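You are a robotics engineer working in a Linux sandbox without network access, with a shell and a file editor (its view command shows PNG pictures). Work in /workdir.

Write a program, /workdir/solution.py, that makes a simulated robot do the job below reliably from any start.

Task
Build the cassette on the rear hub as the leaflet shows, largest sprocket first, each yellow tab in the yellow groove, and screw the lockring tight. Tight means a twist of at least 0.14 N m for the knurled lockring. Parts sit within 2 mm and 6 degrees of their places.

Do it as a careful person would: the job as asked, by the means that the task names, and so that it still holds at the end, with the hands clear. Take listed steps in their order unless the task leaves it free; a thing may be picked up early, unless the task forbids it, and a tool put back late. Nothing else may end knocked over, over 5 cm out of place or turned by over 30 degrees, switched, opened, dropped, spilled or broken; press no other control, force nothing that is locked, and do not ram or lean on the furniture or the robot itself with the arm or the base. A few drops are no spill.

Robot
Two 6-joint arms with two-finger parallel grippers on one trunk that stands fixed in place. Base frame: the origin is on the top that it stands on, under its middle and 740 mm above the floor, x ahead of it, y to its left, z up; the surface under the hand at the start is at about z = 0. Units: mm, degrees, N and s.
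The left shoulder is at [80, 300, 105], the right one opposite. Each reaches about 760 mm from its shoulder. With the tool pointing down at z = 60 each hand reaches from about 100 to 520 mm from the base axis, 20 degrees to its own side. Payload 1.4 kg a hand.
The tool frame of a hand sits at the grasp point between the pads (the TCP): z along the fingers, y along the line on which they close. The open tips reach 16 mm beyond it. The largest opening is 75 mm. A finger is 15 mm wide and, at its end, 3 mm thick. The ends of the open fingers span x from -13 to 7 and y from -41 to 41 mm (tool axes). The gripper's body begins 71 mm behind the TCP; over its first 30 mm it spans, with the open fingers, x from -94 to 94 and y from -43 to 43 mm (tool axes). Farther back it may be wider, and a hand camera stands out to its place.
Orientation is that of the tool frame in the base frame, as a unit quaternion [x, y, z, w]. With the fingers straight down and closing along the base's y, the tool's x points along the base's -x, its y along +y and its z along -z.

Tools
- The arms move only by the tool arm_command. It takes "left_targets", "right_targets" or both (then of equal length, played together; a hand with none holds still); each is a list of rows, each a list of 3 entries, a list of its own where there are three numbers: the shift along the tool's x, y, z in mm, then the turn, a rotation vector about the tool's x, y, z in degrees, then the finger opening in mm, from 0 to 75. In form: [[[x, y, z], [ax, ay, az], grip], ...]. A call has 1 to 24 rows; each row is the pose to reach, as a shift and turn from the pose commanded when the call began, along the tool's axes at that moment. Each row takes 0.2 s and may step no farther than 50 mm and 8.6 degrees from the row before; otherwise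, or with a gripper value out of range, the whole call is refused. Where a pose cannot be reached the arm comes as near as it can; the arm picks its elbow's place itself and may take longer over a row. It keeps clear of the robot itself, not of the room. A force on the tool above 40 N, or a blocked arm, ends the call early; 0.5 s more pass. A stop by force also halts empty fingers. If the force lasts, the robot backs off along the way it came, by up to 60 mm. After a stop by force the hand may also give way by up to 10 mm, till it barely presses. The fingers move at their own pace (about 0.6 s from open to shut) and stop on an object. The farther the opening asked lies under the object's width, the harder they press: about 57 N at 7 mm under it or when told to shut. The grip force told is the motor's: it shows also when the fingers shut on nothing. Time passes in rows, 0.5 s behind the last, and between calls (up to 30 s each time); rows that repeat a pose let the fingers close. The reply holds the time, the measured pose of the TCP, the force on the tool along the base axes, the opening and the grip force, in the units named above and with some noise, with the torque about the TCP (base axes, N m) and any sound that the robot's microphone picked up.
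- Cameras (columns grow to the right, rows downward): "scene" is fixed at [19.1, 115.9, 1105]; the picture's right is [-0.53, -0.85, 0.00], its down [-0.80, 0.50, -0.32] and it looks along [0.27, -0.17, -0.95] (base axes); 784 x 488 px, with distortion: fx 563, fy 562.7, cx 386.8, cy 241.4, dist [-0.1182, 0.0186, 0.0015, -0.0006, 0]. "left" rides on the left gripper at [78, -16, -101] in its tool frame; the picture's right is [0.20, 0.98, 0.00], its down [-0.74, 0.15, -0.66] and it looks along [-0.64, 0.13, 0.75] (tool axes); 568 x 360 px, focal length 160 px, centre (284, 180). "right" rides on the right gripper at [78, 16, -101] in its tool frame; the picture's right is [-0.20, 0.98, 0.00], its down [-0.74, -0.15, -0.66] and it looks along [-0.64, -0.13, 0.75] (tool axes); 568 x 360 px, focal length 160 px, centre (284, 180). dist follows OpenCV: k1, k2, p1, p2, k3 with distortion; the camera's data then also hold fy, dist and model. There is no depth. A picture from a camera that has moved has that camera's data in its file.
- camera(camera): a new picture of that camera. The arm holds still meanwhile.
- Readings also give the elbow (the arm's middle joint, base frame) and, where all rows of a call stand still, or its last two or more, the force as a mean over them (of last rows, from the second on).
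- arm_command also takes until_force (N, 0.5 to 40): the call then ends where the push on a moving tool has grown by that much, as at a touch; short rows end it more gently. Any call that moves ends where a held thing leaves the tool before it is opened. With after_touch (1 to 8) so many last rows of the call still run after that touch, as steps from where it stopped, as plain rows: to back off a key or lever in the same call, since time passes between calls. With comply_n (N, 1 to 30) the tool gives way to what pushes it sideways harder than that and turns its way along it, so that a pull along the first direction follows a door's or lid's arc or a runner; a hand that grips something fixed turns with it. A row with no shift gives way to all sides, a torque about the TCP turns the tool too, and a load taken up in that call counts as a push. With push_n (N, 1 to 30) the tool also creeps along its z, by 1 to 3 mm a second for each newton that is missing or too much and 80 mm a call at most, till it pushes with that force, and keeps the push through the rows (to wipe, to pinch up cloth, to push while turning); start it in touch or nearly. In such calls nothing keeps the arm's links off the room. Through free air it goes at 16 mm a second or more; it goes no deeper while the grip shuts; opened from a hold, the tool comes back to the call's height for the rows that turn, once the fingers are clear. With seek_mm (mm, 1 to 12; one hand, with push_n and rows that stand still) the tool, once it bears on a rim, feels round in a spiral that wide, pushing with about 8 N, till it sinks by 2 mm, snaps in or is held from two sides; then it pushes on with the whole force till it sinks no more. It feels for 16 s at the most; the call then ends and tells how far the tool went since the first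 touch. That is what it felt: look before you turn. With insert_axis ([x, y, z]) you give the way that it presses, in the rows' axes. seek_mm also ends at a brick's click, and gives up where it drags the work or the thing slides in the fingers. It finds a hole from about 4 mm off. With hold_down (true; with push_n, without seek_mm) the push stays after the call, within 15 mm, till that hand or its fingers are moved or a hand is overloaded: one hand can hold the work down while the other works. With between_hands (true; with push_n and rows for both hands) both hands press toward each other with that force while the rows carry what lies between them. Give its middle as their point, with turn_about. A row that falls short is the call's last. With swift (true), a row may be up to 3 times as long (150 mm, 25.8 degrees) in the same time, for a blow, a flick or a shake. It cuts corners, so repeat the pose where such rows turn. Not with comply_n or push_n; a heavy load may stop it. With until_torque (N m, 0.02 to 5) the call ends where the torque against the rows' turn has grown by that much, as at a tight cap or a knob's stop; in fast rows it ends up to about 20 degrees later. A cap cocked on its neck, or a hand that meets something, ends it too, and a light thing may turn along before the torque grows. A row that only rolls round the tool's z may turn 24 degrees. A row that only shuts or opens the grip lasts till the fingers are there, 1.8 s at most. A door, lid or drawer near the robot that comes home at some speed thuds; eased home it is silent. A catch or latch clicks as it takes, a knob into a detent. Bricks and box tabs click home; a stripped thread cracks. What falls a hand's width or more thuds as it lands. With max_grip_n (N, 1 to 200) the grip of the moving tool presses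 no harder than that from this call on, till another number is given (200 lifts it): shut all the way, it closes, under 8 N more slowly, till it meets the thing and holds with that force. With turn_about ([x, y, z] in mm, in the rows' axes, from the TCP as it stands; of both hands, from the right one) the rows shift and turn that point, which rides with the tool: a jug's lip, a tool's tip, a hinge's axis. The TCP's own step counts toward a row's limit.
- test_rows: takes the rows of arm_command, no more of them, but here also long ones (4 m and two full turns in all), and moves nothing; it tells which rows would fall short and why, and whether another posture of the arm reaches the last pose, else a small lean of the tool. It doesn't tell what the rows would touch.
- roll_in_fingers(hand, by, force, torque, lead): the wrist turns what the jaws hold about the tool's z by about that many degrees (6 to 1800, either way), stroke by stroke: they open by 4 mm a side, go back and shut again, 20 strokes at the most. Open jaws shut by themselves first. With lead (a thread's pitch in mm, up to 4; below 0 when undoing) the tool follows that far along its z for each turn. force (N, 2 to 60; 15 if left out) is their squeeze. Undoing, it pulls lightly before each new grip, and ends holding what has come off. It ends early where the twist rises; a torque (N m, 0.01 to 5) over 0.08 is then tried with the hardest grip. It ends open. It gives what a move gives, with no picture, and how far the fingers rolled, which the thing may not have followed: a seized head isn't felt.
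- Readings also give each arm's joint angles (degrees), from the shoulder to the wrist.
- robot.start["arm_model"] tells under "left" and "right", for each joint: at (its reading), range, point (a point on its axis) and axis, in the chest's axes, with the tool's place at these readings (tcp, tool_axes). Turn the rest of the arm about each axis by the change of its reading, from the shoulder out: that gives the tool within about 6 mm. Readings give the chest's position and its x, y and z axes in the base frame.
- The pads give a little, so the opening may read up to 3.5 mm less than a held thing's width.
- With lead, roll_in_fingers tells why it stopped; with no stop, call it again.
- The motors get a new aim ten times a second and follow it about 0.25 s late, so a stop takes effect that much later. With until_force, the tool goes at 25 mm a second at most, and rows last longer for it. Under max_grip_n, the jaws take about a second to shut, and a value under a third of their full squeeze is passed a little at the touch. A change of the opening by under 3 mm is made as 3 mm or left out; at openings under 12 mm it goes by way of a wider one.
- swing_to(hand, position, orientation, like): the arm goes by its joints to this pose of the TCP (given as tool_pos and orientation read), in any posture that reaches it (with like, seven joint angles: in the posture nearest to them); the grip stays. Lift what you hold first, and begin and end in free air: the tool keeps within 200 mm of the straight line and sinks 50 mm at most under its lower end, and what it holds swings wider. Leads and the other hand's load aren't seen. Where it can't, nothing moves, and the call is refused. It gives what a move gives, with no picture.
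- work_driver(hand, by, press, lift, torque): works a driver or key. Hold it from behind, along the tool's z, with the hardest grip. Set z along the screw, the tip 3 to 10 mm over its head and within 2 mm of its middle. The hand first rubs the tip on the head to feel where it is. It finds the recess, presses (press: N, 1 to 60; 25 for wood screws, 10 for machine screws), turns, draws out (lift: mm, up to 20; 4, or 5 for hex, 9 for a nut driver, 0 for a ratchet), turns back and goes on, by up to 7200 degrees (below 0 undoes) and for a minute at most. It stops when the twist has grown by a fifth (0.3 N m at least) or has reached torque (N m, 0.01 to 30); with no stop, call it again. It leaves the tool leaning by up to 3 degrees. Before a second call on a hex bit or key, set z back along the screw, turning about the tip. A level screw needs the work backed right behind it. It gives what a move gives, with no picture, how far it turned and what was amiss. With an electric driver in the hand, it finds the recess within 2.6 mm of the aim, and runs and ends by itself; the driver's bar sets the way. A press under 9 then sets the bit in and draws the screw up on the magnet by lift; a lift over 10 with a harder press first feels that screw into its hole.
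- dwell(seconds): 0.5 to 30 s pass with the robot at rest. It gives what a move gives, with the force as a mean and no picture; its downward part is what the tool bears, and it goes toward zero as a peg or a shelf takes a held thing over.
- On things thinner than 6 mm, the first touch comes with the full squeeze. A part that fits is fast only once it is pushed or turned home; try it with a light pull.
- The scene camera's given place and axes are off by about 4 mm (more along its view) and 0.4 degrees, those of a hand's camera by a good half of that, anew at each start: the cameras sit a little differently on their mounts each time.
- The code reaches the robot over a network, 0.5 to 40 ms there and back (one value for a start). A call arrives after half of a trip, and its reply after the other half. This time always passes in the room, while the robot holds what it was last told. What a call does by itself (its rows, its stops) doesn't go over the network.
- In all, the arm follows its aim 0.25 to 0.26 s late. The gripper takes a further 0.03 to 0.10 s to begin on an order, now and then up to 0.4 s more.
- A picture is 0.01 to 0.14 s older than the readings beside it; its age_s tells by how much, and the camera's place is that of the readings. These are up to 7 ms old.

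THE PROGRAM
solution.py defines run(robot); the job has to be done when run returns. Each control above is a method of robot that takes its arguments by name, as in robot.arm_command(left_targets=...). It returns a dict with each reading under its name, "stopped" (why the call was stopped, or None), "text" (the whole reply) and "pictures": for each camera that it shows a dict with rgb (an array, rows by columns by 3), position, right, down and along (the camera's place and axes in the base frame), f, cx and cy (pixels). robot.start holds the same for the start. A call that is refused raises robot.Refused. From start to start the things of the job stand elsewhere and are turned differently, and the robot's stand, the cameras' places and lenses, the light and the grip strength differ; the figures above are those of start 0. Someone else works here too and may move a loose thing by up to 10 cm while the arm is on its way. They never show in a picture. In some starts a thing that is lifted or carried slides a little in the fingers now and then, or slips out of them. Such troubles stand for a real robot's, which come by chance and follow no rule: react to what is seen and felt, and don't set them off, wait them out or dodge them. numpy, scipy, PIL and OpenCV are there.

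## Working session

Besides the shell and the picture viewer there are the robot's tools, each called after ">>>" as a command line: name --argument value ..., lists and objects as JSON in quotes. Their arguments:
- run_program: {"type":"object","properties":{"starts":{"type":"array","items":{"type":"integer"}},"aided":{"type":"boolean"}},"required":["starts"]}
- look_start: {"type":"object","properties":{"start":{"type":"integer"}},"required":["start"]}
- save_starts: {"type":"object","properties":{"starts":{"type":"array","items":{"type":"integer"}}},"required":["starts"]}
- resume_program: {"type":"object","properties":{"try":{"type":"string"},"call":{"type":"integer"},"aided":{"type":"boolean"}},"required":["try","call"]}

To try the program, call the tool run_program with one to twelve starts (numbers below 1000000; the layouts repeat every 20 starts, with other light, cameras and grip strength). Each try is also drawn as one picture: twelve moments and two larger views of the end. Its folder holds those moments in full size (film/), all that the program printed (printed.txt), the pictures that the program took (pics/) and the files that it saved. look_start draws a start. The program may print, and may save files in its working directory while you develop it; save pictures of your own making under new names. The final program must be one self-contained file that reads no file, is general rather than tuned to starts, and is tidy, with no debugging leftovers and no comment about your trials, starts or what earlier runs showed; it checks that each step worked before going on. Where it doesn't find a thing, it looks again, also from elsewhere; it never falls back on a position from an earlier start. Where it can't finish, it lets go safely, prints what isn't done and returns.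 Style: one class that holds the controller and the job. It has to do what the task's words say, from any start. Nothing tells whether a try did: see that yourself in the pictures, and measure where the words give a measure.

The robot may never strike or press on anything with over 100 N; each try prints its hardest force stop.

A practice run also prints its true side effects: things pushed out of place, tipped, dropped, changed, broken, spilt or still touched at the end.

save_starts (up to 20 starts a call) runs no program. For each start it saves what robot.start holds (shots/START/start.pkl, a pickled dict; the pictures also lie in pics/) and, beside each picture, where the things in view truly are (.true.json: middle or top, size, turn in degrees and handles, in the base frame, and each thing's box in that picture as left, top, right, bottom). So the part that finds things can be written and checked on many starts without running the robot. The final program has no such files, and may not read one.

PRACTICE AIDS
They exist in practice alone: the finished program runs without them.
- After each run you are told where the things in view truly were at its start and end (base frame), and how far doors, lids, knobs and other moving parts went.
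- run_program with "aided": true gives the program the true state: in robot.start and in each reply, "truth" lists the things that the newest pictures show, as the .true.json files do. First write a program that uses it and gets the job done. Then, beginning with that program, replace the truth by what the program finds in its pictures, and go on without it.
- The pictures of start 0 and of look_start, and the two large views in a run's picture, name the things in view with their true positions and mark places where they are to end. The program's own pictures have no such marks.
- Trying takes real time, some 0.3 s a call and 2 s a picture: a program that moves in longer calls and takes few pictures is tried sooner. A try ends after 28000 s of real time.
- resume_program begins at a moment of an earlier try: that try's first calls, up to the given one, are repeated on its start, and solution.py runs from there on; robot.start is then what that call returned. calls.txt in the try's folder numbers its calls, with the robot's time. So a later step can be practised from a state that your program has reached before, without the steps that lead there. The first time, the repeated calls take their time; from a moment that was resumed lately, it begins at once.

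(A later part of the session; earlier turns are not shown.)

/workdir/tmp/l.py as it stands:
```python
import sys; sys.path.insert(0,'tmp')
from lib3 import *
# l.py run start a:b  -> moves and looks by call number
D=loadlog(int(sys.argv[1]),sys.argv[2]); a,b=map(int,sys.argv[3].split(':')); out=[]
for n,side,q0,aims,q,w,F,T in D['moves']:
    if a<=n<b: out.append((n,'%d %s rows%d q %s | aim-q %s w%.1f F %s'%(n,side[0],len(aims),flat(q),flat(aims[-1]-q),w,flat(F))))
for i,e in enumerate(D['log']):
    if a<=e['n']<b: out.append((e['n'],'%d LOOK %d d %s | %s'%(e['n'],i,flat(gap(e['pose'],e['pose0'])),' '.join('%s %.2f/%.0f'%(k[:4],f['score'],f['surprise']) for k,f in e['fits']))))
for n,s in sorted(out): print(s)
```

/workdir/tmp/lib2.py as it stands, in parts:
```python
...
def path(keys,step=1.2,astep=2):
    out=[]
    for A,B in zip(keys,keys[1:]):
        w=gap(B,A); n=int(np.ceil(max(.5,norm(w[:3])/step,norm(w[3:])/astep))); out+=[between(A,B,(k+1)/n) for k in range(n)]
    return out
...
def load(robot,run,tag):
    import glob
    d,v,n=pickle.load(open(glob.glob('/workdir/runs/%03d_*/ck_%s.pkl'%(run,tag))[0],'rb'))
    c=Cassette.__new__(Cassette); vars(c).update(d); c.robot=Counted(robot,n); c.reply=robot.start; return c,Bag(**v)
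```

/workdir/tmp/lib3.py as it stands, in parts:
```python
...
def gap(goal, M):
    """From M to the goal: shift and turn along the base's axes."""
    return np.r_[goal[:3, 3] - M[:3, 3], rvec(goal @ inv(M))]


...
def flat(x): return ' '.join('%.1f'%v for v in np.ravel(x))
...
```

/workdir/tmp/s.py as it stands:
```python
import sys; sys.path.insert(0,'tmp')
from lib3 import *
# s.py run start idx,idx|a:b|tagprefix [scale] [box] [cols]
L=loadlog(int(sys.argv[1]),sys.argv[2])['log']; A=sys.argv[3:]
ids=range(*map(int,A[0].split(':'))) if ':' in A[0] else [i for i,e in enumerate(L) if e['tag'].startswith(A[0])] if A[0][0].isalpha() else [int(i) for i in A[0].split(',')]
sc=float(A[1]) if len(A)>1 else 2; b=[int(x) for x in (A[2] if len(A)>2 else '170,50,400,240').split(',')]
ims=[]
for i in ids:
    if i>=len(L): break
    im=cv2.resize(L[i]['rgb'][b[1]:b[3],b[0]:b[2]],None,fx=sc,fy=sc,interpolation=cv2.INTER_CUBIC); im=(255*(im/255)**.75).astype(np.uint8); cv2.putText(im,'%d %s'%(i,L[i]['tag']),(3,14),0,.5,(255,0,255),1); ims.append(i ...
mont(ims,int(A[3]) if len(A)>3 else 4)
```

```bash
cd /workdir && grep -A2 "#796" runs/056_start133/log.txt | cut -c1-400; python tmp/l.py 56 133 796:885 | cut -c1-170
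```

```text
#796 12 r14,20; g -2.0 p-1.2; g -2.0 p-0.9; g -2.0 p-1.4;Trouble: the grip was not good.
#832 12 r14,30; g 3.4 p0.1; g 3.4 p0.7; g 3.4 p0.9;Trouble: the grip was not good.
#869 12 r14,10; g -1.2 p0.1; level 0.4 0.1 -1.0 -0.1 5.3; level -7.8 -0.1 0.6 -0.9 3.2; hooked -7.5 0.1 -0.4 0.3 -1.4 -0.2 p0.4; level 0.3 -0.3 -0.7 -0.4 4.7; hooked -1.0 -0.2 -2.1 -0.2 0.1 -0.1 p0.7; rel 239 0.79 0.0 
797 r rows12 q 47.8 10.3 102.8 56.3 93.6 16.3 | aim-q 0.3 0.4 0.4 -0.3 0.3 0.1 w65.5 F 0.3 0.2 0.8
798 LOOK 203 d 1.5 -0.5 -1.1 -0.1 0.0 0.3 | 12-t 1.00/0 28-t 0.84/3
799 r rows4 q 47.2 12.0 109.7 47.9 93.3 16.3 | aim-q 0.1 0.5 0.4 -0.4 -0.2 0.2 w65.5 F -0.2 -0.8 0.1
800 LOOK 204 d 0.6 -0.4 0.3 -0.0 -0.0 -0.1 | 12-t 0.97/1
801 r rows3 q 47.7 13.0 110.9 45.9 93.4 16.4 | aim-q 0.5 0.4 0.8 -0.8 0.0 0.2 w65.5 F 0.6 -0.6 1.2
802 LOOK 205 d 0.3 -0.2 0.1 -0.0 0.0 -0.1 | 12-t 0.95/0
803 r rows3 q 47.7 13.1 110.8 45.7 93.2 16.3 | aim-q 0.3 0.5 0.0 -0.5 -0.2 0.2 w65.5 F -0.1 -0.4 0.6
804 r rows1 q 47.6 13.0 110.9 45.6 93.3 16.2 | aim-q 0.3 0.1 -0.1 0.1 0.0 0.1 w65.5 F 0.9 0.2 1.2
805 r rows6 q 47.7 12.9 110.7 45.7 93.3 16.7 | aim-q 0.2 0.2 0.1 0.0 -0.0 -0.4 w51.5 F 1.2 -0.6 0.6
806 LOOK 206 d -0.0 0.1 -0.1 0.0 0.1 -0.0 | 12-t 0.95/2
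807 r rows4 q 47.7 12.9 110.7 45.7 93.3 16.7 | aim-q 0.2 0.2 0.1 0.0 -0.0 -0.4 w66.7 F -0.7 -0.1 -0.2
808 LOOK 207 d -0.0 -0.0 0.1 0.0 0.0 -0.0 | 12-t 0.97/1
809 r rows3 q 48.0 12.4 109.9 47.3 93.4 16.6 | aim-q 0.5 -1.0 -0.5 0.5 0.6 0.3 w66.7 F 1.1 0.9 -0.8
810 LOOK 208 d -0.5 0.2 0.0 0.0 0.1 0.1 | 12-t 0.96/1
811 r rows2 q 47.7 12.6 111.5 45.0 93.8 16.7 | aim-q -0.0 0.5 0.6 -0.6 0.5 0.3 w66.7 F -0.2 0.3 0.5
812 LOOK 209 d -0.1 0.5 0.2 0.1 -0.0 0.1 | 12-t 0.96/1
813 r rows3 q 47.7 12.6 111.5 45.2 93.7 16.6 | aim-q 0.2 0.5 0.0 0.4 0.7 0.1 w66.7 F 0.2 -1.4 0.0
814 r rows1 q 47.8 12.5 111.5 45.2 93.7 16.7 | aim-q 0.2 -0.1 -0.0 -0.0 0.3 0.1 w66.7 F -0.5 -0.5 -0.4
815 r rows3 q 47.8 12.7 111.5 45.0 93.9 16.7 | aim-q 0.2 0.5 0.0 -0.5 0.6 0.1 w66.7 F -0.8 -0.2 0.2
816 r rows1 q 47.8 12.6 111.5 45.0 93.9 16.6 | aim-q 0.3 -0.2 0.0 -0.1 0.2 0.1 w66.7 F -0.8 -1.3 0.1
817 r rows6 q 47.8 12.5 111.4 45.0 93.8 17.0 | aim-q 0.3 -0.1 0.1 -0.1 0.3 -0.2 w51.5 F 0.0 0.5 -0.7
818 LOOK 210 d 0.0 -0.1 -0.1 -0.0 -0.0 0.0 | 12-t 0.96/1
819 r rows4 q 47.7 12.5 111.3 45.0 93.7 16.6 | aim-q 0.3 -0.1 0.2 -0.1 0.3 0.2 w66.7 F -0.9 -0.5 0.6
820 LOOK 211 d 0.0 -0.0 0.0 -0.0 -0.0 -0.0 | 12-t 0.96/0
821 r rows3 q 47.7 12.3 109.6 47.3 93.9 16.8 | aim-q -0.1 -1.0 -0.5 0.5 0.4 0.3 w66.7 F 0.1 0.3 -1.0
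822 LOOK 212 d -0.1 -0.1 0.0 -0.0 0.0 0.0 | 12-t 0.95/0
823 r rows3 q 47.7 13.0 111.2 45.1 93.8 16.9 | aim-q -0.1 0.4 0.5 -0.4 -0.2 -0.0 w66.7 F 0.3 -0.1 1.3
824 LOOK 213 d 0.2 0.1 0.1 0.0 -0.1 -0.0 | 12-t 0.96/1
825 r rows1 q 47.7 12.9 111.3 44.9 93.7 16.8 | aim-q 0.2 -0.2 -0.1 0.2 0.2 0.2 w66.7 F 1.7 1.2 0.3
826 r rows3 q 47.8 12.9 111.2 45.2 93.8 16.9 | aim-q 0.1 -1.0 0.1 0.3 0.1 0.0 w66.7 F 0.7 0.7 -0.3
827 r rows1 q 47.7 12.9 111.3 45.2 93.8 16.9 | aim-q 0.2 -0.3 -0.0 -0.0 0.2 0.1 w66.7 F 0.8 0.6 0.4
828 r rows6 q 47.8 12.5 111.2 45.0 93.9 17.2 | aim-q 0.2 0.1 0.1 0.1 0.0 -0.2 w51.5 F -0.3 1.0 0.1
829 LOOK 214 d -0.2 -0.0 -0.2 0.0 0.1 0.0 | 12-t 0.93/9
830 r rows4 q 47.8 12.5 111.2 45.0 93.9 17.1 | aim-q 0.1 0.1 0.0 0.2 0.0 -0.1 w66.7 F 0.5 0.7 1.0
831 r rows7 q 47.8 9.7 104.4 54.2 93.9 17.1 | aim-q 0.2 -0.6 -0.8 0.7 0.2 0.1 w66.7 F -0.1 1.2 -1.7
833 r rows13 q 48.0 9.9 103.2 55.2 91.9 7.7 | aim-q 0.5 0.6 0.2 -0.3 -0.0 0.1 w66.7 F 0.1 0.7 0.7
834 LOOK 215 d -0.6 0.1 1.6 0.1 0.3 0.3 | 28-t 0.86/3 12-t 0.99/4
835 r rows5 q 47.9 11.9 110.3 46.2 92.0 7.7 | aim-q 0.3 0.8 0.2 -0.2 0.6 0.2 w66.7 F -0.2 -0.9 0.8
836 LOOK 216 d -0.2 0.0 -0.8 -0.1 -0.0 -0.0 | 12-t 0.97/2
837 r rows3 q 47.5 13.1 111.3 44.3 92.0 7.7 | aim-q -0.0 0.4 0.4 -0.2 0.2 -0.1 w66.7 F -0.4 0.1 -0.5
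838 LOOK 217 d 0.7 -0.4 0.2 0.1 0.0 -0.2 | 12-t 0.98/2
839 r rows3 q 48.1 12.8 111.3 44.4 92.1 7.8 | aim-q 0.4 -0.7 -0.1 0.6 0.2 -0.2 w66.7 F 0.9 0.1 -1.1
840 r rows3 q 48.1 12.8 111.4 44.3 92.1 7.7 | aim-q 0.3 0.7 -0.2 0.2 0.3 -0.1 w66.7 F 1.0 -0.4 0.4
841 r rows1 q 47.9 12.8 111.3 44.4 92.0 7.6 | aim-q 0.4 -0.1 -0.1 0.1 0.3 0.2 w66.7 F 0.3 -0.9 0.2
842 r rows6 q 47.9 12.8 111.4 44.3 91.9 7.7 | aim-q 0.4 -0.0 -0.2 0.2 0.4 0.1 w56.9 F 0.3 -0.4 -0.1
843 LOOK 218 d 0.0 -0.1 0.1 -0.0 0.0 -0.0 | 12-t 0.97/0
844 r rows4 q 47.9 12.9 111.2 44.5 92.0 7.7 | aim-q 0.3 -0.2 0.0 0.0 0.3 0.2 w67.1 F -0.3 -0.3 0.5
845 LOOK 219 d 0.0 0.0 -0.0 -0.0 -0.0 -0.0 | 12-t 0.97/0
846 r rows3 q 47.7 12.2 109.8 46.5 91.9 7.6 | aim-q 0.1 -0.8 -0.6 0.6 -0.0 -0.2 w67.1 F 0.6 1.0 -0.3
847 LOOK 220 d 0.0 -0.1 -0.1 -0.0 -0.0 -0.0 | 12-t 0.96/0
848 r rows3 q 48.1 12.7 111.5 44.5 91.8 7.5 | aim-q 0.5 0.8 0.3 -0.5 -0.1 -0.1 w67.1 F 1.2 -0.5 0.1
849 LOOK 221 d -0.0 0.1 -0.0 -0.0 -0.0 0.0 | 12-t 0.98/0
850 r rows1 q 47.9 12.6 111.5 44.5 91.8 7.5 | aim-q 0.4 0.0 -0.1 0.0 0.3 0.1 w67.1 F 0.2 0.3 -1.2
851 r rows3 q 47.9 13.0 111.3 44.5 91.9 7.5 | aim-q 0.3 0.4 0.0 -0.6 0.2 0.1 w67.1 F -0.6 -0.7 -0.2
852 r rows3 q 47.9 12.8 111.4 44.0 91.9 7.5 | aim-q 0.2 -0.8 -0.2 -0.1 0.3 0.3 w67.1 F 1.4 0.5 -0.5
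853 r rows1 q 47.9 12.9 111.4 44.1 91.8 7.5 | aim-q 0.2 -0.1 -0.1 0.0 0.3 0.1 w67.1 F -0.8 -1.5 -1.0
854 r rows6 q 47.8 12.9 111.4 44.1 91.8 7.5 | aim-q 0.3 -0.1 -0.1 0.0 0.3 0.1 w56.9 F -1.2 -0.7 0.5
855 LOOK 222 d -0.0 -0.0 0.0 -0.0 -0.0 0.0 | 12-t 0.97/0
856 r rows4 q 47.9 12.8 111.4 44.0 91.9 7.5 | aim-q 0.2 -0.1 -0.2 0.1 0.3 0.1 w67.1 F -0.2 0.0 0.2
857 LOOK 223 d -0.0 0.0 -0.0 -0.0 0.0 0.0 | 12-t 0.96/0
858 r rows3 q 47.7 12.3 109.9 46.2 91.8 7.1 | aim-q -0.1 -1.1 -0.6 0.7 -0.3 -0.0 w67.1 F 0.5 -0.6 -1.6
859 LOOK 224 d -0.3 0.2 -0.0 0.0 0.0 0.1 | 12-t 0.97/0
860 r rows3 q 47.5 12.8 111.2 44.6 91.6 7.1 | aim-q -0.1 0.5 0.6 -0.8 -0.2 0.3 w67.1 F 0.3 -0.4 1.2
861 LOOK 225 d 0.6 -0.3 0.0 -0.0 -0.1 -0.1 | 12-t 0.97/2
862 r rows3 q 47.4 13.2 111.1 44.3 91.2 7.1 | aim-q 0.3 0.3 -0.0 -0.4 -0.2 0.2 w67.1 F -0.6 0.1 1.1
863 r rows3 q 47.4 12.9 111.3 44.5 91.3 7.2 | aim-q 0.2 -0.9 -0.2 0.5 0.1 0.4 w67.1 F -1.0 -0.1 -0.3
864 r rows1 q 47.4 13.0 111.3 44.5 91.3 7.2 | aim-q 0.1 -0.2 -0.1 0.1 0.2 0.1 w67.1 F 0.9 1.3 0.5
865 r rows6 q 47.4 12.9 111.4 44.4 91.2 7.3 | aim-q 0.1 -0.2 -0.2 0.2 0.3 0.1 w56.9 F 0.1 1.7 0.5
866 LOOK 226 d -0.1 0.1 0.1 0.0 0.0 0.0 | 12-t 0.96/0
867 r rows4 q 47.6 13.0 111.2 44.5 91.3 7.2 | aim-q -0.0 -0.3 -0.0 0.0 0.2 0.1 w67.1 F -0.8 0.4 0.4
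868 r rows19 q 47.4 12.5 72.4 83.8 91.2 6.9 | aim-q 0.3 0.5 -0.5 0.4 0.2 0.4 w67.1 F -0.4 -1.0 -0.3
870 r rows11 q 47.9 10.2 102.9 56.7 96.1 26.9 | aim-q 0.3 0.5 0.2 -0.4 0.6 0.3 w67.1 F -0.1 -1.8 0.6
871 LOOK 227 d -0.5 0.4 1.5 0.2 0.3 -0.1 | 12-t 0.98/0 28-t 0.91/1
872 r rows5 q 47.4 12.3 109.5 48.0 96.0 26.9 | aim-q -0.1 0.6 0.5 -0.7 -0.2 -0.3 w67.1 F -0.8 -0.4 1.4
873 LOOK 228 d -0.2 -0.3 -0.4 -0.1 0.0 -0.0 | 12-t 0.98/0
874 r rows3 q 47.6 13.0 111.1 45.5 95.5 26.4 | aim-q 0.5 0.6 0.3 -0.5 0.2 0.0 w67.1 F -0.1 -0.9 0.9
875 LOOK 229 d 0.5 0.1 0.1 0.0 -0.1 -0.0 | 12-t 0.97/2
876 r rows1 q 47.6 13.0 111.1 45.5 95.7 26.4 | aim-q 0.2 -0.1 -0.1 -0.1 0.1 0.0 w67.1 F -0.5 -1.8 -0.1
877 r rows3 q 47.7 13.1 111.0 45.7 95.8 26.8 | aim-q 0.0 0.6 -0.0 0.3 0.1 -0.0 w67.1 F -0.1 0.0 0.3
878 r rows1 q 47.7 13.1 111.0 45.7 95.7 26.8 | aim-q 0.2 -0.1 -0.1 -0.1 0.4 0.0 w67.1 F -0.5 -0.8 0.3
879 r rows6 q 47.7 13.1 111.0 45.7 96.0 26.7 | aim-q 0.3 -0.1 -0.1 -0.1 0.2 0.1 w52.3 F 0.1 -0.6 -0.3
880 LOOK 230 d -0.2 0.1 0.2 0.1 0.1 0.0 | 12-t 0.97/1
881 r rows4 q 47.7 12.3 108.7 48.8 96.1 26.7 | aim-q 0.2 -1.0 -0.6 0.6 0.2 -0.0 w52.3 F 0.2 -0.1 -0.7
882 r rows14 q 25.2 0.0 89.3 79.7 93.7 13.9 | aim-q -0.1 -0.9 0.4 -0.5 -0.4 -0.2 w52.3 F 0.2 1.1 0.3
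883 r rows4 q 26.1 -9.8 100.4 68.5 94.1 14.0 | aim-q 0.7 -1.0 0.8 -0.7 0.7 0.4 w52.3 F 1.1 1.1 0.4
884 LOOK 231 d 0.5 0.1 0.2 -0.5 -0.3 -0.3 | held 0.82/1 slid 0.81/0 14-t 0.93/0 28-t 0.93/0 hub 1.00/2 lock 1.00/1
```

```bash
cd /workdir && cat > tmp/d1.py <<'E'
import sys; sys.path.insert(0,'tmp')
from lib3 import *
run=int(sys.argv[1]); S=[]
for p in sorted(glob.glob('runs/%03d_start*'%run)):
    st=p.split('start')[1]; L=pickle.load(open(p+'/log.pkl','rb'))['log']
    for i,e in enumerate(L):
        if 'pose' not in e: continue
        d=gap(e['pose'],e['pose0']); F=[(k,f) for k,f in e['fits'] if k not in('held','slid')]
        ok=[(k,f) for k,f in F if f['score']>.5 and f['surprise']<40]
        S+= [f['surprise'] for k,f in ok]
        if norm(d[:3])>12 or any(f['surprise']>14 for k,f in ok):
            print(st,i,e['n'],e['side'][0],flat(d),'|',' '.join('%s %.2f/%.0f'%(k[:4],f['score'],f['surprise']) for k,f in F)[:150])
print(len(S),np.percentile(S,[50,90,99,99.7]))
E
python tmp/d1.py 56 | cut -c1-210 | head -120; python tmp/s.py 56 124 148,149,150,162 1.4 0,0,568,360 2
```

```text
120 104 444 r -0.1 -2.6 -0.5 -0.0 -0.3 -0.5 | 22-t 0.55/7 hub 0.78/1 28-t 0.94/1 spac 0.01/0 16-t 0.65/14
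122 148 582 r 0.3 -0.1 -0.3 -0.1 -0.2 -0.1 | 16-t 0.51/2 hub 0.69/7 28-t 0.45/1 12-t 0.95/29 spac -0.03/0 hub 1.00/0 28-t 0.91/0 12-t 0.96/1 spac 0.03/0 16-t 0.47/0 28-t 0.91/1 12-t 0.96/0 spac 0
123 2 12 r -12.3 -2.0 -3.7 0.3 0.1 1.2 | 14-t 0.89/2 lock 1.00/1 hub 1.00/5 spac 0.97/0
124 2 12 r -8.0 -9.4 1.4 -0.3 -0.0 -0.6 | 14-t 0.95/2 lock 1.00/1 hub 0.98/15 spac 1.00/1
124 145 580 l 0.4 -0.0 0.0 0.0 0.1 0.1 | hub 0.98/7 28-t 0.45/13 14-t 0.31/0 lock 1.00/19 28-t 0.88/0 14-t 0.72/0 lock 1.00/0 hub 0.92/1
124 149 596 r -47.2 24.3 14.0 4.8 -2.0 11.6 | lock 1.00/17 28-t 0.76/28
124 158 635 r -0.3 0.2 0.2 0.6 -0.3 0.8 | lock 1.00/15
124 162 662 r 2.4 -21.6 -2.3 -5.5 3.4 7.6 | 28-t 0.51/19 12-t 0.00/0 12-t 0.39/5 28-t 0.51/19 lock 1.00/0
124 172 695 r 41.3 -12.0 -3.1 3.2 -2.2 -17.9 | 12-t 0.57/4 28-t 0.34/8 hub -0.04/9 28-t 0.45/5 hub 0.98/17 12-t 0.26/4 hub 0.98/17 12-t 0.26/4 28-t 0.77/2 lock 1.00/0
126 155 651 r 0.9 -0.4 -1.1 -0.4 -0.3 0.2 | 12-t 0.95/1 16-t 0.92/24
126 156 653 r -0.0 0.1 0.4 0.1 0.0 -0.1 | 12-t 0.93/1 16-t 0.95/19
129 4 20 r -7.0 11.6 0.3 -0.6 0.8 -1.9 | 14-t 0.93/5 18-t 0.92/1 lock 1.00/0 hub 1.00/4 spac 1.00/1
129 5 24 l -12.6 -5.5 -5.7 0.3 -4.6 0.2 | hub 0.99/4 spac 1.00/0 spac 1.00/0 spac 0.96/0 16-t 0.87/0 12-t 0.79/0
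133 2 12 r 8.3 12.6 1.9 -0.3 -0.1 -2.3 | 18-t 0.91/4 spac 0.97/7 14-t 0.63/0 12-t 0.96/0 spac 1.00/0 lock 1.00/0 spac 1.00/0 spac 0.98/0 spac 0.94/0
133 4 19 l -13.5 -9.4 -8.4 -4.0 -2.3 4.4 | 16-t 0.85/6 spac 0.96/2 20-t 0.94/0 28-t 0.80/0
133 183 732 r -0.2 0.0 -2.0 0.2 0.1 -0.1 | 18-t 0.58/3 hub 0.62/3 12-t 0.99/24 28-t 0.68/2 spac -0.05/0
133 202 795 r -0.5 -0.4 -1.4 0.2 0.0 -0.0 | 16-t 0.59/2 hub 0.70/10 12-t 0.99/19 28-t 0.82/3 spac -0.01/0 lock 1.00/1
9382 [0.44 1.63 5.34 9.67]
```

View /workdir/tmp/a.png

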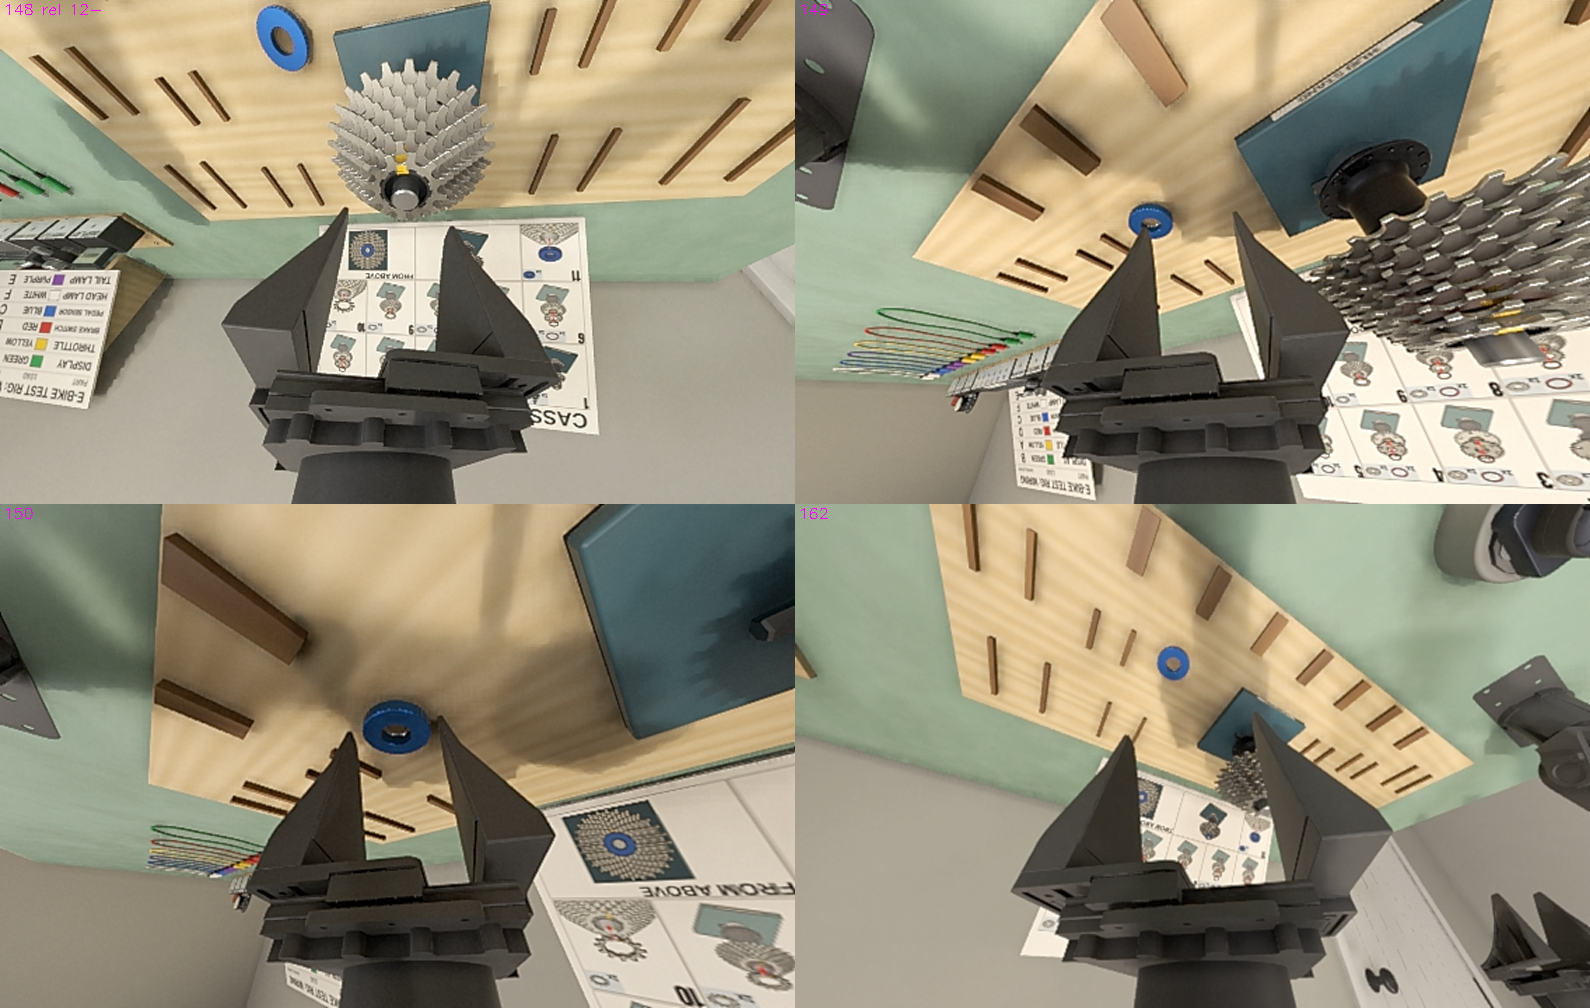

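```bash
cd /workdir && cat > tmp/d2.py <<'E'
import sys; sys.path.insert(0,'tmp')
from lib3 import *
R=[]
for p in sorted(glob.glob('runs/056_start*')):
    if '124' in p: continue
    D=pickle.load(open(p+'/log.pkl','rb')); L=D['log']
    for side in ('left','right'):
        prev=None
        for e in L:
            if e['side']!=side or 'pose' not in e: continue
            ok=[k for k,f in e['fits'] if k not in('held','slid') and f['score']>.5 and f['surprise']<40]
            if len(set(ok))<2: continue
            if prev is not None and prev['n']>30:
                mv=[m for m in D['moves'] if m[1]==side and prev['n']<m[0]<e['n']]
                g=np.sqrt(sum((m[4]-m[2])**2 for m in mv)+np.zeros(6))
                R.append((e['q']-prev['q'],g,e['offset']-prev['offset'],gap(e['pose'],e['pose0'])))
            prev=e
net,gross,off,d=(np.array(x) for x in zip(*R)); print(len(net))
for j in range(6):
    n,g,o=abs(net[:,j]),gross[:,j],off[:,j]
    out=[]
    for name,sel in (('small',g<5),('net<10,g>40',(n<10)&(g>40)),('net10-30',(n>10)&(n<30)),('net30-60',(n>30)&(n<60)),('net>60',n>60)):
        if sel.sum()>3: out.append('%s n%d rms %.2f max %.1f'%(name,sel.sum(),o[sel].std(),abs(o[sel]).max()))
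    print(j,' | '.join(out))
sel=(gross[:,0]>60); print('d after long J1 trips',sel.sum(),np.percentile(norm(d[sel,:3],axis=1),[50,90,99,100]),np.percentile(norm(d[sel,3:],axis=1),[50,90,99,100]))
E
python tmp/d2.py
```

```text
1994
0 small n1482 rms 0.14 max 0.6 | net<10,g>40 n24 rms 0.29 max 0.5 | net10-30 n166 rms 0.30 max 1.1 | net30-60 n147 rms 0.40 max 1.1 | net>60 n31 rms 0.49 max 1.5
1 small n1364 rms 0.08 max 0.6 | net<10,g>40 n24 rms 0.36 max 1.5 | net10-30 n301 rms 0.31 max 1.5 | net30-60 n111 rms 0.53 max 1.8
2 small n888 rms 0.07 max 0.7 | net<10,g>40 n4 rms 0.19 max 0.2 | net10-30 n298 rms 0.33 max 1.9 | net30-60 n165 rms 0.46 max 1.3 | net>60 n95 rms 0.47 max 1.4
3 small n986 rms 0.07 max 0.5 | net10-30 n458 rms 0.29 max 1.7 | net30-60 n32 rms 0.31 max 0.8
4 small n1285 rms 0.13 max 0.7 | net10-30 n249 rms 0.46 max 1.4 | net30-60 n20 rms 0.38 max 1.2
5 small n1286 rms 0.10 max 0.6 | net<10,g>40 n292 rms 0.16 max 0.6 | net10-30 n103 rms 0.31 max 0.9 | net30-60 n184 rms 0.35 max 1.2 | net>60 n65 rms 0.33 max 1.0
d after long J1 trips 93 [2.04 3.84 6.88 7.19] [0.65 1.24 1.58 1.6 ]
```

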